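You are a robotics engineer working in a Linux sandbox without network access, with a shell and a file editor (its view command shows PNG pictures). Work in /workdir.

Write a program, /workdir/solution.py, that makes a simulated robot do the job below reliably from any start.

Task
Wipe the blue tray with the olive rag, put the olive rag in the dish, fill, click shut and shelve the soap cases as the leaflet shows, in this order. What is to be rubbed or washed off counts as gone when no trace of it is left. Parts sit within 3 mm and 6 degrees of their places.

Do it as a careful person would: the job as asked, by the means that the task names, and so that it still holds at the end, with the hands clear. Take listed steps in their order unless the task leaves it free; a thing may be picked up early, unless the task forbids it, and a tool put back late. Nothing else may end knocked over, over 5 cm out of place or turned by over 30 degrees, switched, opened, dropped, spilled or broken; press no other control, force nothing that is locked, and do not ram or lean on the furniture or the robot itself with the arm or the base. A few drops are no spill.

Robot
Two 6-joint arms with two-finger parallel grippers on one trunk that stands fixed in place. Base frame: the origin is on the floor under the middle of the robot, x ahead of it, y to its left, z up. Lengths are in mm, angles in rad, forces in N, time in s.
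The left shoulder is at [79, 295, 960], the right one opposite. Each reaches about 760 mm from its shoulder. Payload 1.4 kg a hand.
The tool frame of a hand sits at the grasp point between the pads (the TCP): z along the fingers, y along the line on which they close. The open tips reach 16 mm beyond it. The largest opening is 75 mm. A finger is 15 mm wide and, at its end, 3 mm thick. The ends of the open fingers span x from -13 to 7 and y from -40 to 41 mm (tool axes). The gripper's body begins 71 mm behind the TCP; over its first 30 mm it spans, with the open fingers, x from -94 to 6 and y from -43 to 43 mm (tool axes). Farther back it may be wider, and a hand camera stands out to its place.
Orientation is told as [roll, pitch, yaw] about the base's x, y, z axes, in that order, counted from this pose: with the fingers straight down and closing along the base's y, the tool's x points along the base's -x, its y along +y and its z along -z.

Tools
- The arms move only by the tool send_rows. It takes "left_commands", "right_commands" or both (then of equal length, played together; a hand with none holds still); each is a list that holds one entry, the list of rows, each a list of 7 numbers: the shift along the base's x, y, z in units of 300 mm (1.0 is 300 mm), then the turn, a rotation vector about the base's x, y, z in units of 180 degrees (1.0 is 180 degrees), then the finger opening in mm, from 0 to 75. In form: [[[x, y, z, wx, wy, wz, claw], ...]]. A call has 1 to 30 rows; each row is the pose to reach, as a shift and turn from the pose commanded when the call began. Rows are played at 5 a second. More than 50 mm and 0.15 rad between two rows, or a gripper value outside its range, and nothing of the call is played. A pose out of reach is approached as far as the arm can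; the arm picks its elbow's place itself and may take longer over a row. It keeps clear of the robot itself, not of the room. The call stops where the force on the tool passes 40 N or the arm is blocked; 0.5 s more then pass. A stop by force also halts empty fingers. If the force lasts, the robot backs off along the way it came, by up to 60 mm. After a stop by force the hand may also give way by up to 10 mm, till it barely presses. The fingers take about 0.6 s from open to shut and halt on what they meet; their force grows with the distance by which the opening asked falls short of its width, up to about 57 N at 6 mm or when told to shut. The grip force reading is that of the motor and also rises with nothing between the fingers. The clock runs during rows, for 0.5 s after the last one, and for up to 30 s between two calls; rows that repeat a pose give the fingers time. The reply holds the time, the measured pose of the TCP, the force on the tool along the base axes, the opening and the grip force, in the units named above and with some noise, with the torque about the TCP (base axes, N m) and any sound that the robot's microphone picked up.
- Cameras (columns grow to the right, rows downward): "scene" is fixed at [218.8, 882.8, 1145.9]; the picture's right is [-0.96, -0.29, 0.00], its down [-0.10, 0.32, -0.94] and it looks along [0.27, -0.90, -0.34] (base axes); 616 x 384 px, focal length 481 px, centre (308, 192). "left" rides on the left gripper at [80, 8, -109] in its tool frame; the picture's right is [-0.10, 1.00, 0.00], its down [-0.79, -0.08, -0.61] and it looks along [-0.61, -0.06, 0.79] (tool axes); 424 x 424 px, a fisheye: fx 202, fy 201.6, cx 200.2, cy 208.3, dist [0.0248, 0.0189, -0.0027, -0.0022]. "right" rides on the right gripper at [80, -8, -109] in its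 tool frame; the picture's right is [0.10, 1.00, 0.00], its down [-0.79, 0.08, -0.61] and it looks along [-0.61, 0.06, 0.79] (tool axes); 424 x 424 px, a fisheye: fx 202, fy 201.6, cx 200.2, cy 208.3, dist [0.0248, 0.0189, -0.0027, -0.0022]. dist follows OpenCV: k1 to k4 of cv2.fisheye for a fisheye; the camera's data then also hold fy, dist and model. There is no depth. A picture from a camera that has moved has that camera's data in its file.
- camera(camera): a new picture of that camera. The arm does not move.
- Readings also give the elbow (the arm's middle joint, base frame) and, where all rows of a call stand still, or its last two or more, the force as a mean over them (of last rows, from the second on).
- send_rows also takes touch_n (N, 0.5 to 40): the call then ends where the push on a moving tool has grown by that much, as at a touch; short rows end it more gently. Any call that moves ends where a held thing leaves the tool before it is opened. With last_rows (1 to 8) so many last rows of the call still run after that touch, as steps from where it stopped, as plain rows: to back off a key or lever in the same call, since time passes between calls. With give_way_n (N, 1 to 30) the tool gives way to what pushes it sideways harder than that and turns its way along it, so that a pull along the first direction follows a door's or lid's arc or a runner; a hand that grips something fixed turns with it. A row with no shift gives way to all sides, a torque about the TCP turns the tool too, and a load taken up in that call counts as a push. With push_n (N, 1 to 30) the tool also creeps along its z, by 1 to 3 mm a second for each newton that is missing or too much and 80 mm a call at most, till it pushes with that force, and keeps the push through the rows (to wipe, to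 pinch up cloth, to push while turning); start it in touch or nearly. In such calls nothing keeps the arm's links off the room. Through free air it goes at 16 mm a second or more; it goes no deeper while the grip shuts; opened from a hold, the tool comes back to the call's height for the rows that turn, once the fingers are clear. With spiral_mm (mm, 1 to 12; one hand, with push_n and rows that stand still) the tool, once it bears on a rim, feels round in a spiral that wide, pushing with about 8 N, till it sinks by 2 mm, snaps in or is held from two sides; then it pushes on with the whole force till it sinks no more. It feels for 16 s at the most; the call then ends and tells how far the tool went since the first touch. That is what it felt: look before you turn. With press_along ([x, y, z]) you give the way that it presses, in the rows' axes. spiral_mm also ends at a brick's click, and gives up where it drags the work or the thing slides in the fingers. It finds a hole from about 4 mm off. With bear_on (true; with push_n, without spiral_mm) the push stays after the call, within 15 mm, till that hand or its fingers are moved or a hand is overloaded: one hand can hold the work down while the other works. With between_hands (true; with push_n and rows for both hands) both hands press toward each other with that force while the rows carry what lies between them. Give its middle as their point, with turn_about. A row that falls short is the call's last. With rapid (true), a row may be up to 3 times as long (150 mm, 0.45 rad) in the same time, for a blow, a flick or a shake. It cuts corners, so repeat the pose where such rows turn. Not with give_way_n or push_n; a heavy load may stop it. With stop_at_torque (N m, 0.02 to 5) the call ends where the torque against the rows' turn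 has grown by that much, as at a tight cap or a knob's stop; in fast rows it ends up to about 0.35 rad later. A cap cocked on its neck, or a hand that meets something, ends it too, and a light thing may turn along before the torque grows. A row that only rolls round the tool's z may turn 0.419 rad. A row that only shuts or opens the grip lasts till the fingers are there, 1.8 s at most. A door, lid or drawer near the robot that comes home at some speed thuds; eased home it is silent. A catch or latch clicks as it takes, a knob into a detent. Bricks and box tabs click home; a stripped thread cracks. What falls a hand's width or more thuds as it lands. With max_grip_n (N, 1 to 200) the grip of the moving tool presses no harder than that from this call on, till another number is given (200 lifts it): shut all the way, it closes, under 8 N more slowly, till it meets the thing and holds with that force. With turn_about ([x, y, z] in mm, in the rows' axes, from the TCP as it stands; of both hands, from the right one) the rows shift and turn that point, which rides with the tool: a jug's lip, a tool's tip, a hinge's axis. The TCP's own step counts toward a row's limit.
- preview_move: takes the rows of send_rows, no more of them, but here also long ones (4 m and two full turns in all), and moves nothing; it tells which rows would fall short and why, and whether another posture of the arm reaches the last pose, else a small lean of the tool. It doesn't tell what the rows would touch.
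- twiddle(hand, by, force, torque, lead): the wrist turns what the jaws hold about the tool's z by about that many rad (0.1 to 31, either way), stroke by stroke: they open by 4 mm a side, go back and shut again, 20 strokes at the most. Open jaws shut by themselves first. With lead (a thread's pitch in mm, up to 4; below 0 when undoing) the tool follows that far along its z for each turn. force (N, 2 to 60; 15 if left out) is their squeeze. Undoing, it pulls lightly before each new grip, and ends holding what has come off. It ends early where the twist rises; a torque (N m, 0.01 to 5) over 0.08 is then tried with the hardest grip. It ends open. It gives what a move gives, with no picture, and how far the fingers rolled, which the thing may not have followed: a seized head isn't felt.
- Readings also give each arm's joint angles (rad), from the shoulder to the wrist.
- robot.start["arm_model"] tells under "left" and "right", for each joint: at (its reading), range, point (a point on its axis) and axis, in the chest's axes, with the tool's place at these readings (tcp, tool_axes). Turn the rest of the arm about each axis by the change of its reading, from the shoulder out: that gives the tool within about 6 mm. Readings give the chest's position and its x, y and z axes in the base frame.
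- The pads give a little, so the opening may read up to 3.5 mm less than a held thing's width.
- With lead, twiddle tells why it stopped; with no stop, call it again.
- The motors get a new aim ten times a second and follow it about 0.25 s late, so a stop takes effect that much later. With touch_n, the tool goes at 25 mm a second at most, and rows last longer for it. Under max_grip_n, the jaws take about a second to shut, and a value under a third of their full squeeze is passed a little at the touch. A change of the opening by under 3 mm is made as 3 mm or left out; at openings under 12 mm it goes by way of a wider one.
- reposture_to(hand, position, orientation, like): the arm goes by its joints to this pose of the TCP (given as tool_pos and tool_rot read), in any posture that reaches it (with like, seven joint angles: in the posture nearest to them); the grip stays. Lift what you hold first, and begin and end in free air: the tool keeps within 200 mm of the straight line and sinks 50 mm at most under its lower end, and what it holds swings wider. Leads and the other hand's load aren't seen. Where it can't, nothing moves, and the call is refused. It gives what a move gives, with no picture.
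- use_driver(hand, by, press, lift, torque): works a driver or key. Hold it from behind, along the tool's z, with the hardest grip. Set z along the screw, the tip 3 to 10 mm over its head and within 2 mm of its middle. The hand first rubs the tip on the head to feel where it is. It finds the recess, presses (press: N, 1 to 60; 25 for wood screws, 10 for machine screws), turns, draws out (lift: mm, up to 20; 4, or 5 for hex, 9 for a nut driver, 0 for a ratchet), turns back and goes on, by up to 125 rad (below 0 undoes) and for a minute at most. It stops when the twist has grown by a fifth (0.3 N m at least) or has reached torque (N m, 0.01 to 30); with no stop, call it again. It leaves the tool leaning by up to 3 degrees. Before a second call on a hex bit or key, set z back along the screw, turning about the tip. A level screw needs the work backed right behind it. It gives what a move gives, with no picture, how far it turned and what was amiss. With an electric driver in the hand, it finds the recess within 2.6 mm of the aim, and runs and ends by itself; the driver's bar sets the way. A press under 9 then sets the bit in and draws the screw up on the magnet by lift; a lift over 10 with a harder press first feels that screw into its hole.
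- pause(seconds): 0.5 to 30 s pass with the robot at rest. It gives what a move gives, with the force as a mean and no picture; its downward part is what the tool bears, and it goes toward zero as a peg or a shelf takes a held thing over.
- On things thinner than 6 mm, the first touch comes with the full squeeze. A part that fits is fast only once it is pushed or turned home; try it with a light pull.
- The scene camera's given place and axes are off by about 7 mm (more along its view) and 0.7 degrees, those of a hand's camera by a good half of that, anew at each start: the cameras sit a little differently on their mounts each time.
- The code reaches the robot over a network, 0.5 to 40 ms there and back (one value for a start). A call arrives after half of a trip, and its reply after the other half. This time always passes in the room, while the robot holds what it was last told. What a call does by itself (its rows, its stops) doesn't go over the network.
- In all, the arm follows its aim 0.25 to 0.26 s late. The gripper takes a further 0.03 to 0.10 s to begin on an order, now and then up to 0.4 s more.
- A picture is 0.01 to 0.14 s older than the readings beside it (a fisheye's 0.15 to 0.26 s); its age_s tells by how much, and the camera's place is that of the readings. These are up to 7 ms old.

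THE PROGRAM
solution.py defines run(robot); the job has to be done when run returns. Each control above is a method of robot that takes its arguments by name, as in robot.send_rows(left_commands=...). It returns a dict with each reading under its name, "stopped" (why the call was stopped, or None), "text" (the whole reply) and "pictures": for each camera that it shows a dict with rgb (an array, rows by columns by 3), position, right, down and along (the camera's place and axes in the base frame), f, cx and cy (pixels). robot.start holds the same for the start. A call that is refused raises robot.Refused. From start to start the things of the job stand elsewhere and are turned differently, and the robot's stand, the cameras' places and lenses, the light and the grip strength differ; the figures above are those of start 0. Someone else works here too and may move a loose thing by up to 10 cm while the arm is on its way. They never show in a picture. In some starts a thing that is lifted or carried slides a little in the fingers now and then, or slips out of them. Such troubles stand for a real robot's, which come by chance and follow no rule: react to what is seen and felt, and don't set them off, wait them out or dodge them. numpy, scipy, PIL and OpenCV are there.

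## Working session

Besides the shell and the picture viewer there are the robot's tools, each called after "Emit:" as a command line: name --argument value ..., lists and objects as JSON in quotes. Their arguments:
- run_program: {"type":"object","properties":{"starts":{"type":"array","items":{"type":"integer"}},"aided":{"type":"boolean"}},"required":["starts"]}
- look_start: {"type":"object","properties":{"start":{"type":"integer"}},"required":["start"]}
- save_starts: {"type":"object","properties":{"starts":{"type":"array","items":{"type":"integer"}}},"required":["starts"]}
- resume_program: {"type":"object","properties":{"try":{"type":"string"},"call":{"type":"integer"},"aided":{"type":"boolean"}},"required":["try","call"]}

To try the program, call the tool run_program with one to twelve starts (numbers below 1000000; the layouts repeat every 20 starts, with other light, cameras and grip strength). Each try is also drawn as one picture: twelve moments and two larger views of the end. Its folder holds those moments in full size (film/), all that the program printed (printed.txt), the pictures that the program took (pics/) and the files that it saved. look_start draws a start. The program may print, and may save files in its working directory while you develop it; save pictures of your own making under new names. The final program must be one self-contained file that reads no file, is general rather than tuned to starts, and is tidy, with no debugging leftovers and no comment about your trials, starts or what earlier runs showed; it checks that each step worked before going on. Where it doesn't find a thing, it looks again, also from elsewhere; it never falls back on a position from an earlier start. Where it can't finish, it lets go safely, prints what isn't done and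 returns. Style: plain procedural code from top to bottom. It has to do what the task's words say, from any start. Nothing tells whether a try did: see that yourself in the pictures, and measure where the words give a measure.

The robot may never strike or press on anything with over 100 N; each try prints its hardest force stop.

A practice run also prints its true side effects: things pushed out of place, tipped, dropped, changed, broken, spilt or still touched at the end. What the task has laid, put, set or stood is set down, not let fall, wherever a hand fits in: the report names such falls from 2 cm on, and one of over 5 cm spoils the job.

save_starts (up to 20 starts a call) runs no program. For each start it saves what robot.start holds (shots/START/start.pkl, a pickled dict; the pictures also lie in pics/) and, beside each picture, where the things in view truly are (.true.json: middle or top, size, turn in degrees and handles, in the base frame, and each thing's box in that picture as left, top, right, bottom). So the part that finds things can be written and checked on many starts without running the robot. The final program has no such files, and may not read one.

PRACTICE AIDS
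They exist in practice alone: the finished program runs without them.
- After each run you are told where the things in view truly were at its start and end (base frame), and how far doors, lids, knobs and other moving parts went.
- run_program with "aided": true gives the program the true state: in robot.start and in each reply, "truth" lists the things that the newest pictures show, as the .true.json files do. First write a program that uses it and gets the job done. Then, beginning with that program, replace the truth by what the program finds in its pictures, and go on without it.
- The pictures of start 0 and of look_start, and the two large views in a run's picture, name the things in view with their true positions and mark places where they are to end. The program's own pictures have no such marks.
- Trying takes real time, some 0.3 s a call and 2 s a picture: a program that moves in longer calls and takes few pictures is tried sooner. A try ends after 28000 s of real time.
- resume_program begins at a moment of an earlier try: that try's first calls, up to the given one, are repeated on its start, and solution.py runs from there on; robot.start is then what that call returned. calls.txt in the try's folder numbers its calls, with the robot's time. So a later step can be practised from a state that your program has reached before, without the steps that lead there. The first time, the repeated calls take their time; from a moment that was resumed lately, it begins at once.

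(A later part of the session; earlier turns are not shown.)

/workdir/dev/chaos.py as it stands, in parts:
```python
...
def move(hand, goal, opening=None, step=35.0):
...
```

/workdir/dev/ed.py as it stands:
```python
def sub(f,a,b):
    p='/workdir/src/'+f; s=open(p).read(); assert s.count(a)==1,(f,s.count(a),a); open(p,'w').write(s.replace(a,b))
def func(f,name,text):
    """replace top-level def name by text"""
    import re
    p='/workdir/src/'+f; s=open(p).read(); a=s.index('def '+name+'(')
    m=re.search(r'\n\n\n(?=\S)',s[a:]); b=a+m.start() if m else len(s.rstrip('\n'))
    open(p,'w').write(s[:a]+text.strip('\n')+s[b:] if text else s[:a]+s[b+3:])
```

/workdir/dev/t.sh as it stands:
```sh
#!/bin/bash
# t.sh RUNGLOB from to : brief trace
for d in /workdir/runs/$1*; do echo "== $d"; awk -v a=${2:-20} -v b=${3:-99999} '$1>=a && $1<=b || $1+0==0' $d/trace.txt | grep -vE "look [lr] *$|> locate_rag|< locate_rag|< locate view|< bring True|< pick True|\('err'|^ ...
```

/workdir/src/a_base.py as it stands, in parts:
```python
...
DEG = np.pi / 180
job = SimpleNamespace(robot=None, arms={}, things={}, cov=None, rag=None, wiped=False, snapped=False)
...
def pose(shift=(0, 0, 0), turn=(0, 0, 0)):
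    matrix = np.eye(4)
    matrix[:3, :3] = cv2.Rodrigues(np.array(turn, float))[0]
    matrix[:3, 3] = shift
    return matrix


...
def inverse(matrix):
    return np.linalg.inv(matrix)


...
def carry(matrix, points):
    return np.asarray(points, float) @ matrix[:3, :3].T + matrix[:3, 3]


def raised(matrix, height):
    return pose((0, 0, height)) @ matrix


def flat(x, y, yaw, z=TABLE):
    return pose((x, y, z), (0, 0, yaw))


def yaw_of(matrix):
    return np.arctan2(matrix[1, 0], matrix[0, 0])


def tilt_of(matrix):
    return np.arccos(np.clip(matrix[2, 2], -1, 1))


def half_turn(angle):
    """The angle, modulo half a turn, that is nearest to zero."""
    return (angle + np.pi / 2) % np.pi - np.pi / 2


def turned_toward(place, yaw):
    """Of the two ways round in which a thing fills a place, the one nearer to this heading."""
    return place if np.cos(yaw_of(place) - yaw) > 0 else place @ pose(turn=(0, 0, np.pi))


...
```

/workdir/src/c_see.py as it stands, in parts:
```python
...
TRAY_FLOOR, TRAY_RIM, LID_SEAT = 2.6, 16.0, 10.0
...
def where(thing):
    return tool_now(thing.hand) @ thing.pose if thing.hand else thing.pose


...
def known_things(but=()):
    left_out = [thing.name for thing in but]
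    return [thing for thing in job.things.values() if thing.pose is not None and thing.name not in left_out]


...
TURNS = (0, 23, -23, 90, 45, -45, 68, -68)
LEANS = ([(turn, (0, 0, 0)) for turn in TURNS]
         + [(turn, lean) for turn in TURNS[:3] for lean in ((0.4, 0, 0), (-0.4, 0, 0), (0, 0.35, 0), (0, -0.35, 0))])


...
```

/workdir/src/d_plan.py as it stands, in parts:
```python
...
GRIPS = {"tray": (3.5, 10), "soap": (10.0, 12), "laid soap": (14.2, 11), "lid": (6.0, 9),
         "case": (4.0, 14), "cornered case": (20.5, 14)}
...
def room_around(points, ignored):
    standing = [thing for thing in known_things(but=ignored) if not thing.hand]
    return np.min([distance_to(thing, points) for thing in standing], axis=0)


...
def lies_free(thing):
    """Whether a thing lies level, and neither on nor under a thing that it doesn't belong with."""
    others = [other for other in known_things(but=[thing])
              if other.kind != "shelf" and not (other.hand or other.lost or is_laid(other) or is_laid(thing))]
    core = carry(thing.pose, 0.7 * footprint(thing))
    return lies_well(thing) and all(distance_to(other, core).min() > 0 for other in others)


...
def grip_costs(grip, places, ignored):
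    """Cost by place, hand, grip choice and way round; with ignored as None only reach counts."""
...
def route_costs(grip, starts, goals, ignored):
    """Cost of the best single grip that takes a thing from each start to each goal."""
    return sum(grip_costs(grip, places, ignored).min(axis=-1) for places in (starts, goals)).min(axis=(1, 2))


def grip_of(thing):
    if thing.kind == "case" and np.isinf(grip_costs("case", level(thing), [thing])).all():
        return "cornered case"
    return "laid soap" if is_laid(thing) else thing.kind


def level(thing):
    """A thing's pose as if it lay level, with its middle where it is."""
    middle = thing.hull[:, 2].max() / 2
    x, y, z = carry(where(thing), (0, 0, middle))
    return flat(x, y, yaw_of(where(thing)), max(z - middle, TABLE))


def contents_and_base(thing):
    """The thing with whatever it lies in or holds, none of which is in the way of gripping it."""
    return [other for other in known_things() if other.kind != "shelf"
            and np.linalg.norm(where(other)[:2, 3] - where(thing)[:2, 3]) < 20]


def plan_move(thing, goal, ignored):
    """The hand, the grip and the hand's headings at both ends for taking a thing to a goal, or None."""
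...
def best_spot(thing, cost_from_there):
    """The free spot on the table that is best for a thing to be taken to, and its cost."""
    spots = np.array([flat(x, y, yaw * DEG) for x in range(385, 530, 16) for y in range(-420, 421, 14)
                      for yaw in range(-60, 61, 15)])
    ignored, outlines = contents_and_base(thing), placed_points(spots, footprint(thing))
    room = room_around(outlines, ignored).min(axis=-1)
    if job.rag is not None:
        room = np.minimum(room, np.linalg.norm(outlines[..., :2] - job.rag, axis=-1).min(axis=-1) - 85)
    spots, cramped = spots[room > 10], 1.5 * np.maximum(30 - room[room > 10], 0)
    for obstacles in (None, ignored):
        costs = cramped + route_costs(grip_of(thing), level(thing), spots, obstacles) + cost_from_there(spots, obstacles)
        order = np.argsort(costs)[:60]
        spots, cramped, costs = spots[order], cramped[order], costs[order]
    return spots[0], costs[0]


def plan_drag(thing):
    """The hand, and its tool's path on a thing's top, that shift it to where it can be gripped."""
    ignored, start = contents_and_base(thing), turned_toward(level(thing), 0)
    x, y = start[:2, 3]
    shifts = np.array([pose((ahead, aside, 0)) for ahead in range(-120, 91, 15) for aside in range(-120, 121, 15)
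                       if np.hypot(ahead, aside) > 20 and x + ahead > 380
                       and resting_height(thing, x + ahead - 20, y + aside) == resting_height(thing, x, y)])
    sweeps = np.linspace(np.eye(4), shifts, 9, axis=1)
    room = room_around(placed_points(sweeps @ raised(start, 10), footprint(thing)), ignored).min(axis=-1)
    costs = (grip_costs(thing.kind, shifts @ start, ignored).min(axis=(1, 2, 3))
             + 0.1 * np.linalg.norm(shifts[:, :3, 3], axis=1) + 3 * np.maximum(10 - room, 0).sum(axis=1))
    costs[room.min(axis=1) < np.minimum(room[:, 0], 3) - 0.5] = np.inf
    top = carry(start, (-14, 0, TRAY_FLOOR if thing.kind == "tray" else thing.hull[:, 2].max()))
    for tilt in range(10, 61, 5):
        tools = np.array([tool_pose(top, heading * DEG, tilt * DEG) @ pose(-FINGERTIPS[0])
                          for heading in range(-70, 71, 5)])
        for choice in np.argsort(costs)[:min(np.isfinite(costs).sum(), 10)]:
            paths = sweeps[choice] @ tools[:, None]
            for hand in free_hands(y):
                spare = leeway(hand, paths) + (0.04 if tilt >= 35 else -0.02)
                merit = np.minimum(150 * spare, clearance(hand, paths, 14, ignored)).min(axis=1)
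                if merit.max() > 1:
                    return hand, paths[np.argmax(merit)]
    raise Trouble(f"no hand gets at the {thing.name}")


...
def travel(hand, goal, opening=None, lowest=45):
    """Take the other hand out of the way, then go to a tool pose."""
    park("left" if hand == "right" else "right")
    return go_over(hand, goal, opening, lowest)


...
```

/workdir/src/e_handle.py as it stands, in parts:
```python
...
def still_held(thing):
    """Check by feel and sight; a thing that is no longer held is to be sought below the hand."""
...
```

```bash
cd /workdir; cat src/e_handle.py
```

```text
# ---------------------------------------------------------------- picking and placing

def grip_tool(thing, plan):
    return turned_toward(level(thing), plan.start) @ plan.grip


def pick(thing, plan):
    """Close in on a thing by sight, grip it and lift it; tells whether it is then in the hand."""
    hand, planned, width = plan.hand, grip_tool(thing, plan), WIDTH[thing.kind]
    ignored, force = contents_and_base(thing), GRIPS[grip_of(thing)][1]
    opening = min(width + 10 + 2 * np.clip(clearance(hand, planned, width + 10, ignored) - 4, 0, 5), 75)
    travel(hand, raised(planned, 55), opening)
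    for height in (24, 0, None):
        view, tool = look(hand), grip_tool(thing, plan)
        if (not sees(view, thing) or np.linalg.norm(difference(tool, planned) * TURN_ARM) > 25
                or clearance(hand, tool, opening, ignored) < 0):
            thing.lost = not sees(view, thing)
            move(hand, raised(tool_now(hand), 30))
            return False
        if height is not None:
            move(hand, raised(tool, height), step=12)
    settle(hand, tool, 1.2, 0.7 if is_laid(thing) else 1.5)
    set_fingers(hand, 0, max_grip_n=force)
    held = inverse(tool_now(hand)) @ turned_toward(thing.pose, plan.start)
    held = pose(held[:3, 3] * [1, 0, 1], (0, np.arctan2(held[0, 2], held[2, 2]), 0))
    assume(thing, held, [0.7, 0.5, 0.7, 0.015, 0.015, 0.015], hand)
    thing.fallen = False
    for other in ignored:
        if other is not thing and thing.kind == "tray":
            other.lost = True
    if in_fingers(thing):
        lift(thing)
    if still_held(thing) and (thing.lost or (inverse(held) @ thing.pose)[2, 3] < -7):
        # It has slid too far to be carried safely.
        stand_at(thing, resting_place(thing))
    return thing.hand is not None


def lift(thing):
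    """Raise a gripped thing; one that stands at the shelf's edge is first drawn away from it."""
    hand, shelf, place = thing.hand, job.things["shelf"], where(thing)
    if place[2, 3] < TABLE + 20 and gap_to_shelf(thing) < 6:
        own = carry(inverse(shelf.pose), place[:3, 3])
        away = shelf.pose[:2, :2] @ (own - np.clip(own, shelf.hull.min(axis=0), shelf.hull.max(axis=0)))[:2]
        move(hand, pose((*10 * away / (np.linalg.norm(away) + 1e-6), 5)) @ tool_now(hand), step=6)
    move(hand, raised(tool_now(hand), 24), step=12)


def in_fingers(thing):
    return -7 < job.arms[thing.hand].gap - WIDTH[thing.kind] < 3.5


def still_held(thing):
    """Check by feel and sight; a thing that is no longer held is to be sought below the hand."""
    hand, arm = thing.hand, job.arms[thing.hand]
    view = take_view(hand)
    if in_fingers(thing):
        update(view)
        return True
    take_readings(job.robot.pause(seconds=2))
    place = resting_place(thing)
    if arm.gap > 10:
        lowered = raised(tool_now(hand), place[2, 3] + 3 - where(thing)[2, 3])
        move(hand, min(tool_now(hand), clear_above(hand, lowered, 2), key=lambda tool: tool[2, 3]), step=8)
    assume(thing, place, NUDGED)
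    thing.lost = thing.fallen = True
    set_fingers(hand, max(arm.gap, WIDTH[thing.kind]) + 12)
    move(hand, within_reach(hand, raised(tool_now(hand), 40)))
    return False


def resting_place(thing):
    """Where a held thing comes to stand if it is let go."""
    x, y = where(thing)[:2, 3]
    return flat(x, y, yaw_of(where(thing)), resting_height(thing, x, y))


def place_tool(thing, plan, goal):
    """The tool pose that brings a held thing to a goal, and levels it where that is needed and possible."""
    goal = turned_toward(goal, plan.end)
    tool = goal @ inverse(thing.pose)
    loose_things = known_things(but=[job.things["shelf"]])
    if thing.kind == "soap" or leeway(plan.hand, tool) < -0.07 or clearance(plan.hand, tool, 56, loose_things) < 0:
        tool = goal @ plan.grip
        tool[:3, 3] += goal[:3, 3] - (tool @ thing.pose)[:3, 3]
    return tool


def hover_tool(thing, plan, goal, base):
    """The tool pose for lining a held thing up over its goal."""
    tool = place_tool(thing, plan, goal)
    if base and thing.kind == "soap":
        # The fingers stay above the tray's rim. From steep ones a soap lands a little long.
        ahead = np.clip(6.5 * (np.pi - tilt_of(tool)) - 2.4, -1.3, 0.6)
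        height = max(TABLE + TRAY_RIM + 3.5 - carry(tool, FINGERTIPS)[:, 2].min(), 1.5)
        return pose((ahead * np.cos(plan.end), ahead * np.sin(plan.end), height)) @ tool
    if base and thing.kind == "lid":
        return raised(tool, 11)
    # A short way down is made mostly by the shoulder, which also draws the hand in.
    return pose((*1.1 * outward(plan.hand, goal[:3, 3]), 5)) @ tool


def bring(thing, plan, goal, base):
    """Carry a held thing till it hovers over its goal, lined up by sight; tells whether it does."""
    hand, planned = plan.hand, goal()
    stations = [(0, 34), (0, 10), (0, 0)]
    if thing.kind == "lid" and base:
        side = np.sign((inverse(place_tool(thing, plan, planned)) @ tool_now(hand))[1, 3] + 1e-6)
        stations[0] = (70 * side, 24)
    for aside, height in stations:
        tool = within_reach(hand, raised(hover_tool(thing, plan, goal(), base), height) @ pose((0, aside, 0)))
        if height > 10 or np.linalg.norm((tool - tool_now(hand))[:2, 3]) > 20:
            travel(hand, clear_above(hand, tool))
        if height <= 10:
            move(hand, tool, step=12)
        if not still_held(thing):
            return False
        if base and base.lost or np.linalg.norm(goal()[:3, 3] - planned[:3, 3]) > 15:
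            return follow(thing, plan, goal, base)
    for _ in range(3 if base else 0):
        settle(hand, hover_tool(thing, plan, goal(), base), 0.65, 2)
        if not still_held(thing):
            return False
        if misplaced(where(thing), hover_tool(thing, plan, goal(), base) @ thing.pose) < 1:
            break
    return True


def follow(thing, plan, goal, base):
    """The goal has moved: go after it with the same grip if that serves, else put the thing down."""
    hand, above = plan.hand, raised(place_tool(thing, plan, goal()), 70)
    for aside in (90, -90):
        if base.lost:
            travel(hand, clear_above(hand, within_reach(hand, above @ pose((0, aside, 0)))))
            if not still_held(thing):
                return False
    tools = goal() @ BOTH_WAYS @ plan.grip
    ignored = contents_and_base(base) if base.kind == "tray" else []
    spare = np.minimum(100 * leeway(hand, tools), clearance(hand, tools, WIDTH[thing.kind] + 10, ignored) - 1)
    if not base.lost and spare.max() > 0 and plan.detours < 3:
        plan.end, plan.detours = heading_of(tools[np.argmax(spare)]), plan.detours + 1
        return bring(thing, plan, goal, base)
    put_aside(thing)
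    return False


def put_aside(thing):
    """Set a held thing down on a free spot near the hand."""
    hand, grip = thing.hand, inverse(thing.pose)
    spots = np.array([flat(x, y, yaw_of(where(thing))) for x in range(385, 620, 16) for y in range(-450, 451, 15)])
    room = np.minimum(room_around(placed_points(spots, footprint(thing)), ()).min(axis=-1),
                      clearance(hand, spots @ grip, 66))
    costs = (np.linalg.norm(spots[:, :2, 3] - where(thing)[:2, 3], axis=1) + 30 * np.maximum(20 - room, 0)
             + 2000 * (leeway(hand, spots @ grip) < 0))
    spot = spots[np.argmin(costs)]
    travel(hand, raised(spot @ grip, 20))
    if still_held(thing):
        stand_at(thing, spot)


def stand_at(thing, spot):
    move(thing.hand, raised(spot @ inverse(thing.pose), -1), step=8)
    let_go(thing)


def misplaced(place, goal):
    """How far off a goal a thing is, in mm; two degrees count as one mm."""
    return max(np.linalg.norm(place[:2, 3] - goal[:2, 3]), abs(half_turn(yaw_of(place) - yaw_of(goal))) / DEG / 2)


def let_go(thing):
    """Open the fingers, a crack at first, and draw the hand back for a look at the thing."""
    hand, arm, place = thing.hand, job.arms[thing.hand], resting_place(thing)
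    for _ in range(3):
        set_fingers(hand, arm.gap + 3.2)
        play(hand, [arm.command] * 2, WIDTH[thing.kind] + 12)
        if arm.gap > arm.opening - 5:
            break
        set_fingers(hand, 0)
        move(hand, raised(tool_now(hand), 4))
    assume(thing, place, NUDGED / 3)
    move(hand, raised(tool_now(hand), 50), WIDTH[thing.kind] + 12, step=12)
    look(hand)


def set_down(thing, plan, goal, base):
    """Stand a held thing at its goal. A soap is let go with the fingertips at its tray's rim."""
    if not bring(thing, plan, goal, base):
        return
    if not (base and base.kind == "tray"):
        move(plan.hand, raised(place_tool(thing, plan, goal()), -1), step=4)
    let_go(thing)


def drag(thing):
    """Draw a thing that no grip can take out into the open, with the fingertips on its top."""
    (hand, path), planned = plan_drag(thing), thing.pose
    arm = job.arms[hand]
    travel(hand, within_reach(hand, raised(path[0], 50)), 75)
    if not sees(look(hand), thing) or misplaced(thing.pose, planned) > 12:
        return
    path = pose(thing.pose[:3, 3] - planned[:3, 3]) @ path
    set_fingers(hand, 14, max_grip_n=20)
    move(hand, raised(path[0], 5), step=8)
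    settle(hand, raised(path[0], 5), 2, 2, tries=3)
    commands = [pushing(arm, as_read(arm, tool), FINGERTIPS[0], 4) for tool in path]
    play(hand, [between(arm.command, commands[0], share) for share in (0.3, 0.6, 1)] + commands + commands[-1:])
    shift = (tool_now(hand) - path[0])[:3, 3] * [1, 1, 0]
    assume(thing, pose(shift) @ thing.pose, NUDGED)
    play(hand, [between(arm.command, raised(arm.read, 8), share) for share in (0.25, 0.5, 0.75, 1)])
    move(hand, within_reach(hand, raised(tool_now(hand), 50)), step=12)
    set_fingers(hand, 75)
    look(hand)


def move_to_free_spot(thing, cost_from_there):
    """One try at taking a thing to the free spot that is best for what comes next."""
    spot, cost = best_spot(thing, cost_from_there)
    plan = plan_move(thing, spot, []) if np.isfinite(cost) else None
    if plan is None:
        drag(thing)
    elif pick(thing, plan):
        set_down(thing, plan, lambda: spot, None)


def carry_to(thing, goal, base=None, put=set_down):
    """One try at taking a thing to a goal, or to a spot from which a single grip gets it there."""
    locate_if_lost(thing, base or thing)
    ignored = contents_and_base(base) if base and base.kind != "shelf" else []
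    plan = plan_move(thing, goal(), ignored)
    if plan is None:
        move_to_free_spot(thing, lambda spots, obstacles: route_costs(
            thing.kind, spots, goal(), obstacles and obstacles + ignored))
    elif pick(thing, plan):
        put(thing, plan, goal, base)
    for _ in range(4 if thing.name in job.things else 0):
        locate_if_lost(thing)
        if lies_free(thing):
            break
        move_to_free_spot(thing, lambda spots, obstacles: 0)
```

```bash
cd /workdir; cat src/f_job.py
```

```text
# ---------------------------------------------------------------- the rag

# Half the length and width of the part of the dish's floor that the fingers can work on, and its height.
DISH_FLOOR = np.array([55, 40, 3])


def rag_in(view):
    """The middle and the outline of the rag where it lies, or None."""
    found = blobs(view, "olive", "rag")
    if not found:
        return None
    outline = found[0][3]
    moments = cv2.moments(outline)
    return np.array([moments["m10"], moments["m01"]]) / moments["m00"], outline


def locate_rag():
    """Seek the rag and look at it from above; gives its outline."""
    for _ in range(3):
        last = None if job.rag is None else np.r_[job.rag, TABLE]
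        found = next(filter(None, map(rag_in, search_views(last))), None)
        if not found:
            raise Trouble("the olive rag can't be found")
        job.rag, outline = found
        if last is not None and np.linalg.norm(job.rag - last[:2]) < 40:
            break
    return outline


def pinch_for(outline):
    """The tool pose that pinches the rag near its middle, but away from any thing under it."""
    dish, choices = job.things["dish"], []
    for x, y in job.rag + np.mgrid[-84:85:6, -84:85:6].reshape(2, -1).T:
        in_dish = np.all(np.abs(carry(inverse(dish.pose), (x, y, TABLE))) < DISH_FLOOR)
        tool = reaching("left", (x, y, resting_height(dish, x, y) + DISH_FLOOR[2] * in_dish))
        room = clearance("left", raised(tool, 12), 45, [dish] if in_dish else [])
        margin = cv2.pointPolygonTest(outline, (x, y), True)
        choices.append((np.linalg.norm(job.rag - (x, y)) + 15 * max(12 - room, 0) + 20 * max(18 - margin, 0), tool))
    return min(choices, key=lambda choice: choice[0])[1]


def take_rag():
    """Pinch the rag up with the left hand."""
    arm = job.arms["left"]
    for _ in range(6):
        tool = pinch_for(locate_rag())
        travel("left", raised(tool, 70), 45)
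        for height in (30, None):
            found = rag_in(look("left"))
            if not found or np.linalg.norm(found[0] - job.rag) > 35:
                break
            if height:
                move("left", raised(tool, height))
        else:
            move("left", raised(tool, 6), step=12)
            play("left", [raised(arm.command, -depth) for depth in (8, 16, 21, 21)])
            play("left", [arm.command] * 3, 0, max_grip_n=40)
            move("left", raised(tool, 110), step=25)
            if holds_rag():
                return
        move("left", raised(tool, 110), 75)
    raise Trouble("the olive rag can't be picked up")


def holds_rag():
    """Whether cloth is between the left fingers; if not, they are opened."""
    come_to_rest("left")
    if job.arms["left"].gap > 1.5:
        job.rag = None
        return True
    job.rag = tool_now("left")[:2, 3]
    set_fingers("left", 75)
    return False


def carry_rag_to(x, y):
    """Take the rag over a point, high enough for it to hang free; tells whether it is still held."""
    travel("left", within_reach("left", raised(reaching("left", (x, y, TABLE), 55), 110)), lowest=125)
    return holds_rag()


def bring_rag_over(thing):
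    """Sight a thing from beside it, as the hanging rag hides what is below, then go over it."""
    locate_if_lost(thing)
    near_side = np.sign(tool_now("left")[1, 3] - thing.pose[1, 3] + 1e-6)
    for side in (near_side, -near_side):
        if not carry_rag_to(min(thing.pose[0, 3], 560), thing.pose[1, 3] + 110 * side):
            return False
        if sees(look("left"), thing):
            break
    sighted = thing.pose
    if not carry_rag_to(*sighted[:2, 3]):
        return False
    view = look("left")
    if thing.name not in view.shares and thing.kind == "tray" and blobs(view, thing.colour, "tray"):
        thing.lost = True
    return not thing.lost and misplaced(thing.pose, sighted) < 12


def pale_patches(view, tray):
    """Which square millimetres of the tray's floor look whiter than its blue, or aren't seen."""
    x, y = np.mgrid[-33:33.1, -17:17.1]
    floor, valid = laid_on(view, carry(tray.pose, np.stack([x, y, np.full(x.shape, TRAY_FLOOR)], axis=-1)))
    red, _, blue = cv2.split(cv2.GaussianBlur(floor, (0, 0), 1.0))
    paleness = (red - min(np.percentile(red / blue, 40), 0.35) * blue) / np.median(blue)
    drains = (np.abs(x) < 15) & (np.abs(np.abs(y) - 5) < 2.5)
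    level_part = np.hypot(np.maximum(np.abs(x) - 21, 0), np.maximum(np.abs(y) - 5, 0)) < 12
    return level_part & (~valid | (paleness > 0.06 + 0.1 * drains))


def residue(tray):
    """The area (mm2) of dirt in the tray. A gleam moves with the camera, so two views must agree."""
    traces = True
    for aside in ((0, 0, 0), (-30, -45, 10), (-45, 25, 0)):
        if tray.lost:
            locate(tray)
        travel("right", view_from_above("right", tray.pose[:3, 3] + aside), 75)
        view = look("right")
        if sees(view, tray):
            traces = traces & pale_patches(view, tray)
            if not traces.any():
                break
    return np.inf if traces is True else traces.sum()


def rub(tray):
    """Press the rag into the tray and run it round the floor, lane by lane."""
    arm = job.arms["left"]
    middle = tray.pose[:3, 3] + [0, 0, TRAY_FLOOR]
    tool = reaching("left", middle + (*25 * outward("left", middle), 0), along=yaw_of(tray.pose))
    tool[:3, 3] += middle - carry(tool, (0, 0, 16))
    move("left", within_reach("left", raised(tool, 100)))
    move("left", raised(tool, 22), step=15)
    wanted = raised(as_read(arm, tool), 5)
    centre = pushing(arm, wanted, (0, 0, 16), 5)
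    play("left", [between(arm.command, centre, share) for share in (0.25, 0.5, 0.75, 1, 1)])
    for lane in (0, 10, -10, 12, -12, 0):
        drift = np.zeros(3)
        for way in (-1, 1):
            stroke = [tray.pose[:3, :3] @ (way * along, lane * 1.3, 0) for along in (-16, 0, 16, 30, 30)]
            if not play("left", [pose(shift) @ centre for shift in stroke]):
                break
            drift += (arm.read[:3, 3] - wanted[:3, 3] - tray.pose[:3, :3] @ (0, lane, 0)) / 2
        centre = pose(-0.7 * drift * [1, 1, 0]) @ centre
    play("left", [centre, centre])
    play("left", [between(arm.command, raised(arm.read, 25), share) for share in np.linspace(0.2, 1, 5)])
    move("left", raised(tool, 110), step=15)
    loosen(tray, NUDGED)


def too_far_to_wipe(places):
    """By how much (mm) these places lie beyond the left hand's easy reach."""
    return np.maximum(np.linalg.norm(places[..., :2, 3] - job.arms["left"].shoulder[:2, 3], axis=-1) - 520, 0)


def wipe_tray():
    tray = job.things["blue tray"]
    locate_rag()
    stage(tray)
    for _ in range(8):
        if "left" in free_hands():
            take_rag()
        if too_far_to_wipe(tray.pose) > 90 or gap_to_shelf(tray) < 3:
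            stage(tray)
        if not bring_rag_over(tray):
            continue
        rub(tray)
        if holds_rag() and residue(tray) < 3:
            job.wiped = True
            return
    raise Trouble("traces are left in the blue tray")


def rag_lies_in(dish):
    """Whether the rag is seen within the dish's rim."""
    view = locate(dish)
    inside = area_of(view, carry(dish.pose, DISH[DISH[:, 2] > 0]))
    near = cv2.dilate(inside, np.ones((61, 61))) & view.free
    return np.sum(view.rag & inside) > max(0.93 * np.sum(view.rag & near), 0.15 * inside.sum())


def lay_rag_in(dish):
    """Lower the held rag into the dish and let it go."""
    tool = reaching("left", dish.pose[:3, 3] + [-8, 0, 14], 55)
    tool = raised(tool, max(6 - clearance("left", tool, 45, [dish]), 0))
    if carry_rag_to(*dish.pose[:2, 3]):
        move("left", tool, step=12)
        set_fingers("left", 50)
        move("left", within_reach("left", raised(tool, 80)), step=15)
        job.rag = dish.pose[:2, 3]


def put_rag_in_dish():
    dish = job.things["dish"]
    for _ in range(8):
        if "left" in free_hands():
            if rag_lies_in(dish):
                return
            take_rag()
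        if bring_rag_over(dish):
            lay_rag_in(dish)
    raise Trouble("the olive rag doesn't lie in the dish")


# ---------------------------------------------------------------- the soap cases

def shelf_place(colour):
    return job.things["shelf"].pose @ pose((0, SHELF_PLACE[colour], SHELF_TOP))


def soap_for(tray):
    return job.things[SOAP_FOR[tray.colour] + " soap"]


def loose_lids():
    return [thing for thing in job.things.values() if thing.kind == "lid"]


def cost_of_work(tray, places, obstacles):
    """How awkward it is to do the rest of a tray's job at each of these places."""
    soap, lids = soap_for(tray), loose_lids()
    lid = min(lids, key=lambda each: np.linalg.norm(each.pose[:2, 3] - (400, -200)))
    obstacles = obstacles and obstacles + [soap, lid]
    cost = 1.5 * route_costs("lid", level(lid), raised(places, LID_SEAT), obstacles)
    cost += np.minimum(route_costs("case", places, shelf_place(tray.colour), obstacles and obstacles + lids), 90)
    if not is_laid(soap):
        cost += 0.5 * np.minimum(route_costs("soap", level(soap), raised(places, 8), obstacles), 110)
    if obstacles:
        cost += 100 * (room_around(placed_points(places, footprint(tray)), obstacles).min(axis=-1) < 8)
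    if tray.colour == "blue" and not job.wiped:
        cost += too_far_to_wipe(places)
    return cost


def stage(tray):
    """Move a tray to a spot where the hands can do its job, unless it stands well enough."""
    for _ in range(5):
        locate_if_lost(tray, soap_for(tray), *loose_lids())
        here = cost_of_work(tray, tray.pose, contents_and_base(tray))[0]
        if here < 80:
            return
        spot, cost = best_spot(tray, lambda spots, obstacles: cost_of_work(tray, spots, obstacles))
        if cost + 15 >= here:
            return
        carry_to(tray, lambda: spot)


def soap_offset(tray):
    """How far off the tray's middle its soap lies, by a near look at both."""
    soap = soap_for(tray)
    if soap.lost:
        locate(soap)
    if not is_laid(soap):
        return np.inf
    view = locate(tray)
    return misplaced(soap.pose, tray.pose) if sees(view, soap) else np.inf


def fill(colour, tolerance=1.7):
    tray = job.things[colour + " tray"]
    for attempt in range(10):
        if soap_offset(tray) < min(tolerance + 0.15 * attempt, 2.7):
            return
        if not is_laid(soap_for(tray)):
            stage(tray)
        carry_to(soap_for(tray), lambda: raised(tray.pose, TRAY_FLOOR), tray)
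    raise Trouble(f"the soap doesn't lie in the middle of the {colour} tray")


def lid_gap(lid, tray):
    """Lower a held lid till it rests lightly; how far above its seat its highest edge then stays."""
    arm = job.arms[lid.hand]
    for newtons in (2.5, 5.5):
        play(lid.hand, [pushing(arm, arm.read, lid.pose[:3, 3], newtons)] * 3)
        loosen(lid, HELD * 2)
        loosen(tray, NUDGED / 4)
        look(lid.hand)
        gap = carry(where(lid), footprint(lid))[:, 2].max() - TABLE - LID_SEAT
        if not 2.8 < gap < 5.2:
            break
    return gap


def press(lid):
    """Press a held lid down, harder and harder, till its snap is heard."""
    arm = job.arms[lid.hand]
    rest = arm.read
    for newtons in range(6, 37, 3):
        if job.snapped or np.linalg.norm(arm.read[:3, 3] - rest[:3, 3]) > 12:
            break
        if not play(lid.hand, [pushing(arm, rest, lid.pose[:3, 3], newtons)] * 3, max_grip_n=20):
            break
    play(lid.hand, [between(arm.command, arm.read, share) for share in (0.25, 0.5, 0.75, 1)])


def press_home(lid, plan, goal, tray):
    """Fit a held lid over its tray's lip and snap it on; the two are a case from then on."""
    hand, allowance = plan.hand, np.zeros(3)

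    def aim():
        return pose(allowance) @ goal()

    job.snapped = False
    for attempt in range(5):
        if not bring(lid, plan, aim, tray):
            return
        if lid.lost:
            break
        settle(hand, raised(place_tool(lid, plan, aim()), 7.5), 0.65, 1.0, tries=5)
        move(hand, place_tool(lid, plan, aim()), step=3)
        if lid_gap(lid, tray) < 2.8 + 0.4 * attempt:
            press(lid)
        if job.snapped:
            del job.things[lid.name], job.things[soap_for(tray).name]
            becomes_case(tray)
            assume(tray, lid.pose @ pose((0, 0, -LID_SEAT)), NUDGED, hand)
            let_go(tray)
            return
        allowance[:2] -= np.clip(0.35 * (where(lid) - goal())[:2, 3], -0.7, 0.7)
        move(hand, raised(tool_now(hand), 30), step=10)
        loosen(tray, NUDGED)
        if not still_held(lid):
            return
        if tilt_of(lid.pose @ plan.grip) > 10 * DEG:
            break
    put_aside(lid)


def lid_seat(tray):
    return raised(tray.pose, LID_SEAT)


def handiest_lid(tray):
    lids = loose_lids()
    costs = [route_costs("lid", level(lid), lid_seat(tray), [lid, *contents_and_base(tray)])[0]
             + 0.02 * np.linalg.norm(lid.pose[:2, 3] - tray.pose[:2, 3]) for lid in lids]
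    return lids[np.argmin(costs)]


def click_shut(colour):
    tray = job.things[colour + " tray"]
    for _ in range(8):
        stage(tray)
        fill(colour, 2.3)
        carry_to(handiest_lid(tray), lambda: lid_seat(tray), tray, press_home)
        if tray.kind == "case":
            return
    raise Trouble(f"the {colour} case doesn't click shut")


def shelf_offset(case):
    if case.lost or case.pose[2, 3] > TABLE + 20:
        locate(case)
    return misplaced(case.pose, shelf_place(case.colour))


def shelve(colour, tolerance=1.5):
    case = job.things[colour + " tray"]
    for attempt in range(10):
        if shelf_offset(case) < min(tolerance + 0.15 * attempt, 2.6):
            return
        carry_to(case, lambda: shelf_place(colour), job.things["shelf"])
    raise Trouble(f"the {colour} case isn't in its place on the shelf")


def check_result():
    """Look at everything once more, and put back what has been shifted since."""
    put_rag_in_dish()
    for colour in SOAP_FOR:
        shelve(colour, 2.2)


def clear_hands():
    """Set down whatever is still held, and take both hands out of the way."""
    for hand in SIDE:
        if held_by(hand):
            put_aside(held_by(hand))
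    if "left" not in free_hands():
        lay_rag_in(job.things["dish"])
    for hand in SIDE:
        park(hand)


def run(robot):
    job.robot = robot
    set_up_things()
    set_up_arms(robot.start)
    steps = [("look the table over", survey, ()), ("wipe the blue tray", wipe_tray, ()),
             ("put the olive rag in the dish", put_rag_in_dish, ())]
    for text, step in (("fill the {} case", fill), ("click the {} case shut", click_shut),
                       ("shelve the {} case", shelve)):
        steps += [(text.format(colour), step, (colour,)) for colour in SOAP_FOR]
    steps.append(("check the result", check_result, ()))
    try:
        while steps:
            _, step, arguments = steps[0]
            step(*arguments)
            steps.pop(0)
        print("The job is done.")
    except (Trouble, robot.Refused) as trouble:
        print(f"Stopped: {trouble}. Not done: " + "; ".join(step[0] for step in steps) + ".")
    clear_hands()
```

```bash
cd /workdir; rm -rf src_bak6; cp -r src src_bak6; grep -n "level(" src/*.py | cut -c1-170; cat dev/chaos.py; cat dev/mk.sh; cat dev/c.sh; wc dev/hook.py
```

```text
src/d_plan.py:92:    if thing.kind == "case" and np.isinf(grip_costs("case", level(thing), [thing])).all():
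src/d_plan.py:97:def level(thing):
src/d_plan.py:112:    places = np.array([level(thing), goal])
src/d_plan.py:134:        costs = cramped + route_costs(grip_of(thing), level(thing), spots, obstacles) + cost_from_there(spots, obstacles)
src/d_plan.py:142:    ignored, start = contents_and_base(thing), turned_toward(level(thing), 0)
src/e_handle.py:4:    return turned_toward(level(thing), plan.start) @ plan.grip
src/f_job.py:224:    cost = 1.5 * route_costs("lid", level(lid), raised(places, LID_SEAT), obstacles)
src/f_job.py:227:        cost += 0.5 * np.minimum(route_costs("soap", level(soap), raised(places, 8), obstacles), 110)
src/f_job.py:335:    costs = [route_costs("lid", level(lid), lid_seat(tray), [lid, *contents_and_base(tray)])[0]


# ================================================================ chaos (dev)
_RNG = []
_LEFT = {"lid": 3, "case": 3, "tray": 1, "soap": 2, "rag": 2}
def _chance(kind, p):
    if not _RNG: _RNG.append(np.random.default_rng(int(abs(job.robot.start["left_tool_pos"][0] * 1000 + job.robot.start["left_contact_force"][0] * 10)) + globals().get("SEED", 0)))
    if _LEFT[kind] > 0 and _RNG[0].random() < p:
        _LEFT[kind] -= 1; return True
_move0 = move
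def move(hand, goal, opening=None, step=35.0):
    arm, thing, now = job.arms[hand], held_by(hand), tool_now(hand)
    kind = thing.kind if thing else "rag" if arm.opening == 0 else None
    if kind and arm.gap > 1.5 and opening is None:
        far = np.linalg.norm((goal - now)[:2, 3]) > 50; up = goal[2, 3] - now[2, 3] > 15
        if (far or up) and _chance(kind, 0.3 if far else 0.08):
            share = _RNG[0].uniform(0.2, 1)
            _move0(hand, between(now, goal, share), None, step)
            say("CHAOS drop", kind, thing and thing.name, show(where(thing) if thing else tool_now(hand)))
            play(hand, [arm.command] * 3, min(arm.gap + (8 if thing else 30), 75)); play(hand, [arm.command] * 3, 0)
            return False
    return _move0(hand, goal, opening, step)
#!/bin/bash
cd /workdir/src; cat a_base.py b_arm.py c_see.py d_plan.py e_handle.py f_job.py "$@" ../dev/hook.py > ../solution.py; python3 -m py_compile ../solution.py
#!/bin/bash
# compact chaos digest
for r in "$@"; do echo "== $r"; /workdir/dev/t.sh $r 0 9000 | grep -E "CHAOS|REPLY|> click|> drag|> move_to_free|_offset [0-9]\.|put_aside|< lid_gap|< residue|< pick False|follow|realign|Trace|Error|< rag_lies" | grep -v "heard: snap" | sed 's/  */ /g; s/REPLY send_rows//; s/\[[-0-9. ]*\]$//; s/soap_offset/so/; s/shelf_offset/sh/; s/move_to_free_spot/free/; s/[<>] //; s/CHAOS drop [a-z]*/DROP/; s/stopped in row [0-9]* //' | cut -c1-60 | tr '\n' ';' | cut -c1-2200; echo; done
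 111  767 6705 dev/hook.py
```

```bash
cd /workdir; cat dev/hook.py
```

```text
# ================================================================ dev hook
import pickle as _pk, time as _tm, traceback as _tb
np.set_printoptions(precision=1, suppress=True, linewidth=170)
_LOG = []
_F = []
_DEPTH = [0]
def say(*a):
    if not _F: _F.append(open("trace.txt", "w"))
    print(f"{len(_LOG) - 1:4d}", " " * _DEPTH[0], *a, file=_F[0], flush=True)
_TRUTH = {}
def _note_truth(r):
    if r.get("truth"): _TRUTH["now"] = r["truth"]
class _Rob:
    def __init__(s, r): s.r = r; s.start = r.start; s.Refused = r.Refused; _LOG.append(("start", None, r.start)); _note_truth(r.start)
    def __getattr__(s, n):
        def f(**k):
            try: r = getattr(s.r, n)(**k)
            except s.Refused as e: say("REFUSED", n, str(e)[:200]); raise
            _LOG.append((n, k, r)); _note_truth(r)
            if n != "camera":
                extra = [l[:170] for l in r["text"].split("\n") if not l.startswith(("time_s", "left_", "right_", "chest", "left joints", "right joints", "stops so far"))]
                if r.get("stopped") or extra: say("REPLY", n, r.get("stopped"), extra, r["left_contact_force"], r["right_contact_force"])
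            return r
        return f
def truth_of(thing):
    n = {"soap": thing.name.replace(" soap", " guest soap"), "lid": "patterned lid", "dish": "enamel dish"}.get(thing.kind, thing.name)
    c = [t for t in _TRUTH.get("now", []) if t["name"] == n and "centre" in t]
    return min(c, key=lambda t: np.linalg.norm(where(thing)[:2, 3] - t["centre"][:2])) if c else None
def show(T): return np.r_[T[:3, 3], np.degrees(Rotation.from_matrix(T[:3, :3]).as_euler("xyz"))]
def overlay(view, tag=""):
    s = 2; im = cv2.resize(view.lens["rgb"][..., ::-1], None, fx=s, fy=s, interpolation=cv2.INTER_CUBIC)
    ts = known_things(); pl = relative_motion(view, ts)
    for e in measure(view, ts, False):
        u = project(view, carry(pl[e.thing.name][0], e.own))
        for a, b, ok, nz in zip(u, e.targets, e.sharp, e.noise):
            cv2.circle(im, tuple(np.int32(np.round((a + .5) * s - .5))), 1, (0, 255, 255) if ok and np.linalg.norm(a - b) < 2.2 * nz else (0, 0, 255), -1)
    cv2.putText(im, tag, (5, 20), 0, .6, (0, 255, 255), 1, cv2.LINE_AA)
    return im
_STATES = []
_update = update
def update(view, realigned=False):
    if realigned: say("> realign"); return _update(view, True)
    before = {t.name: (t.pose, t.hand) for t in known_things()}
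    pre = _pk.dumps(({h: vars(a) for h, a in job.arms.items()}, {n: {k: v for k, v in vars(t).items() if k not in ("hull", "parts")} for n, t in job.things.items()}, job.cov if len(_STATES) % 1000 == 999 else np.float32(job.cov), job.wiped))
    _update(view)
    _STATES.append((len(_LOG) - 1, view.hand, camera_now(view), tool_now(view.hand), {t.name: (where(t), t.hand, t.kind) for t in known_things()}, dict(view.shares), pre))
    jumps = [f"{t.name}:{show(inverse(before[t.name][0]) @ t.pose)}" for t in known_things() if t.name in before and np.linalg.norm(difference(t.pose, before[t.name][0]) * [1, 1, 1, 40, 40, 40]) > (1.8 if t.hand else 6)]
    say("look", view.hand[0], " ".join(f"{n.replace(' ', '')[:5]}:{s:.2f}" for n, s in view.shares.items() if s < 0.8 or job.things[n].hand), "LOST " * any(t.lost for t in known_things()) + ",".join(t.name for t in known_things() if t.lost), "JUMP " * bool(jumps) + " ".join(jumps))
    cv2.imwrite(f"ov{len(_LOG) - 1:04d}.jpg", overlay(view, f"{len(_LOG) - 1} {view.hand}"))
    return view
def report():
    for t in known_things():
        q = truth_of(t); T = where(t)
        say("   ", t.name, show(T), t.hand or "", ("err", T[:2, 3] - q["centre"][:2], round(float(np.degrees(half_turn(yaw_of(T) - np.radians(q["yaw"] + 90)))), 1)) if q else "")
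def _brief(v):
    if isinstance(v, SimpleNamespace):
        if hasattr(v, "name"): return v.name
        if hasattr(v, "grip"): return f"[{v.hand} tilt {np.degrees(np.pi - tilt_of(v.grip)):.0f} x {v.grip[0, 3]:.0f} cost {v.cost:.0f} head {np.degrees(v.start):.0f}>{np.degrees(v.end):.0f}]"
        return "view"
    if isinstance(v, np.ndarray): return str(show(v)) if v.shape == (4, 4) else f"array{v.shape}"
    if isinstance(v, tuple): return " ".join(map(_brief, v))
    if isinstance(v, (float, np.floating)): return f"{v:.2f}"
    return "" if callable(v) or v is None else str(v)
def _traced(name, after=None):
    f = globals().get(name)
    if not f: return
    def g(*a, **k):
        say(">", name, *map(_brief, a)); _DEPTH[0] += 1
        try: r = f(*a, **k)
        finally: _DEPTH[0] -= 1
        if r is not None: say("<", name, _brief(r))
        if after: after(*a)
        return r
    globals()[name] = g
for _n in "wipe_tray put_rag_in_dish fill click_shut shelve stage locate locate_rag take_rag rub pick follow put_aside best_spot rag_lies_in press_home press clear_hands drag bring_rag_over lay_rag_in move_to_free_spot check_result".split(): _traced(_n)
_traced("survey", report)
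_traced("residue")
_traced("bring", lambda t, p, g, b: t.hand and say("vs goal", show(inverse(turned_toward(g(), p.end)) @ where(t)), "gap", job.arms[t.hand].gap))
_traced("let_go", lambda t: say("lies at", show(t.pose)))
def _true_rel(tray):
    a, b = truth_of(tray), truth_of(soap_for(tray))
    if a and b: say("TRUE soap in tray", carry(inverse(flat(*a["centre"][:2], yaw_of(tray.pose))), b["centre"])[:2], b["centre"][2], b["yaw"] - a["yaw"], "seen", (inverse(tray.pose) @ where(soap_for(tray)))[:2, 3])
_traced("lid_gap", lambda l, t: say("LID vs seat", show(inverse(turned_toward(lid_seat(t), yaw_of(where(l)))) @ where(l))))
_traced("soap_offset", _true_rel)
def _true_shelf(case):
    a = truth_of(case)
    say("SHELF seen", show(inverse(shelf_place(case.colour)) @ case.pose)[[0, 1, 5]], "true", a and (a["centre"], a["yaw"]))
_traced("shelf_offset", _true_shelf)
def _resume(robot):
    job.robot = robot; set_up_things()
    arms, ths, cov, job.wiped = _pk.loads(RESUME)
    job.arms = {k: SimpleNamespace(**v) for k, v in arms.items()}
    for k in list(job.things):
        if k not in ths: del job.things[k]; continue
        if ths[k]["kind"] == "case": becomes_case(job.things[k])
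        vars(job.things[k]).update(ths[k])
    job.cov = np.float64(cov) + np.diag(np.diag(cov)) * 1e-6
    for h, p in robot.start["pictures"].items(): update(take_view(h, p))
    go_on()
_run = run
def run(robot):
    t0 = _tm.process_time()
    try: (_resume if "RESUME" in globals() else _run)(_Rob(robot))
    except Exception: say(_tb.format_exc()); print(_tb.format_exc()[-400:])
    finally:
        say("cpu", _tm.process_time() - t0)
        try: report()
        except Exception: pass
        _pk.dump(_LOG, open("log.pkl", "wb")); _pk.dump(_STATES, open("states.pkl", "wb"))
```

```bash
cd /workdir; cat > /tmp/e1.py <<'EOF'
import sys; sys.path.insert(0,'dev')
from ed import *
D='src/d_plan.py'; E='src/e_handle.py'; F='src/f_job.py'; C='src/c_see.py'
import inspect; print(inspect.getsource(sub)); print(inspect.getsource(func))
EOF
python3 /tmp/e1.py
```

```text
def sub(f,a,b):
    p='/workdir/src/'+f; s=open(p).read(); assert s.count(a)==1,(f,s.count(a),a); open(p,'w').write(s.replace(a,b))

def func(f,name,text):
    """replace top-level def name by text"""
    import re
    p='/workdir/src/'+f; s=open(p).read(); a=s.index('def '+name+'(')
    m=re.search(r'\n\n\n(?=\S)',s[a:]); b=a+m.start() if m else len(s.rstrip('\n'))
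    open(p,'w').write(s[:a]+text.strip('\n')+s[b:] if text else s[:a]+s[b+3:])
```

```bash
cd /workdir; cat > /tmp/e1.py <<'EOF'
import sys; sys.path.insert(0,'dev')
from ed import *
D='d_plan.py'; E='e_handle.py'; F='f_job.py'; C='c_see.py'
func(D,'level','')
sub(D,'grip_costs("case", level(thing), [thing])','grip_costs("case", thing.pose, [thing])')
sub(D,'places = np.array([level(thing), goal])','places = np.array([thing.pose, goal])')
func(D,'contents_and_base','''
def contents_and_base(thing):
    """The thing with whatever it holds, lies in or leans on, none of which is in the way of gripping it."""
    near = 20 if tilt_of(thing.pose) < 5 * DEG else 65
    return [other for other in known_things() if other.kind != "shelf"
            and np.linalg.norm(where(other)[:2, 3] - thing.pose[:2, 3]) < near]
''')
sub(D,'''    room = room_around(outlines, ignored).min(axis=-1)
    if job.rag''','''    room = room_around(outlines, ignored if thing.kind == "tray" else [thing]).min(axis=-1)
    if job.rag''')
sub(D,'route_costs(grip_of(thing), level(thing), spots, obstacles)','route_costs(grip_of(thing), thing.pose, spots, obstacles)')
sub(D,'''    ignored, start = contents_and_base(thing), turned_toward(level(thing), 0)
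    x, y = start[:2, 3]
''','''    ignored, corners = contents_and_base(thing), carry(thing.pose, thing.hull)
    x, y, _ = corners.mean(axis=0)
    start = flat(x, y, half_turn(yaw_of(thing.pose)), corners[:, 2].min())
''')
sub(D,'''    costs[room.min(axis=1) < np.minimum(room[:, 0], 3) - 0.5] = np.inf
    top = carry(start, (-14, 0, TRAY_FLOOR if thing.kind == "tray" else thing.hull[:, 2].max()))
''','''    costs[room.min(axis=1) < np.minimum(room[:, 0], 3) - 0.5] = np.inf
    if tilt_of(thing.pose) > 60 * DEG:
        # What stands on its edge topples when it is drawn sideways.
        costs += np.abs(shifts[:, :3, 3] @ start[:3, 0])
    top = carry(start, (-14, 0, TRAY_FLOOR if thing.kind == "tray" else np.ptp(corners[:, 2])))
''')
sub(E,'turned_toward(level(thing), plan.start)','turned_toward(thing.pose, plan.start)')
sub(E,'''    ignored, force = contents_and_base(thing), GRIPS[grip_of(thing)][1]
''','''    ignored, force, lay_free = contents_and_base(thing), GRIPS[grip_of(thing)][1], lies_free(thing)
''')
sub(E,'''    if still_held(thing) and (thing.lost or (inverse(held) @ thing.pose)[2, 3] < -7):''','''    if still_held(thing) and lay_free and (inverse(held) @ thing.pose)[2, 3] < -7:''')
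sub(F,'route_costs("lid", level(lid), raised','route_costs("lid", lid.pose, raised')
sub(F,'route_costs("soap", level(soap),','route_costs("soap", soap.pose,')
sub(F,'route_costs("lid", level(lid), lid_seat','route_costs("lid", lid.pose, lid_seat')
sub(C,'''         + [(turn, lean) for turn in TURNS[:3] for lean in ((0.4, 0, 0), (-0.4, 0, 0), (0, 0.35, 0), (0, -0.35, 0))])''',
'''         + [(turn, lean) for turn in TURNS[:3] for lean in ((0.4, 0, 0), (-0.4, 0, 0), (0, 0.35, 0), (0, -0.35, 0))]
         + [(0, (np.pi / 2, 0, 0)), (0, (-np.pi / 2, 0, 0))])''')
EOF
python3 /tmp/e1.py; grep -n "level(" src/*.py; grep -n "contents_and_base(" src/*.py | cut -c1-150; dev/mk.sh ../dev/chaos.py
```

```text
src/d_plan.py:97:def contents_and_base(thing):
src/d_plan.py:107:    costs = grip_costs(grip_of(thing), places, contents_and_base(thing) + ignored)
src/d_plan.py:122:    ignored, outlines = contents_and_base(thing), placed_points(spots, footprint(thing))
src/d_plan.py:136:    ignored, corners = contents_and_base(thing), carry(thing.pose, thing.hull)
src/e_handle.py:10:    ignored, force, lay_free = contents_and_base(thing), GRIPS[grip_of(thing)][1], lies_free(thing)
src/e_handle.py:138:    ignored = contents_and_base(base) if base.kind == "tray" else []
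src/e_handle.py:229:    ignored = contents_and_base(base) if base and base.kind != "shelf" else []
src/f_job.py:239:        here = cost_of_work(tray, tray.pose, contents_and_base(tray))[0]
src/f_job.py:335:    costs = [route_costs("lid", lid.pose, lid_seat(tray), [lid, *contents_and_base(tray)])[0]
```

```bash
cd /workdir; cat > /tmp/e2.py <<'EOF'
import sys; sys.path.insert(0,'dev')
from ed import *
E='e_handle.py'
func(E,'grip_tool','''
def grip_tool(thing, plan, height=0):
    return turned_toward(thing.pose, plan.start) @ raised(plan.grip, height)
''')
sub(E,'travel(hand, raised(planned, 55), opening)','travel(hand, grip_tool(thing, plan, 55), opening)')
sub(E,'move(hand, raised(tool, height), step=12)\n    settle','move(hand, grip_tool(thing, plan, height), step=12)\n    settle')
EOF
python3 /tmp/e2.py; dev/mk.sh ../dev/chaos.py
```

```text
(no output)
```

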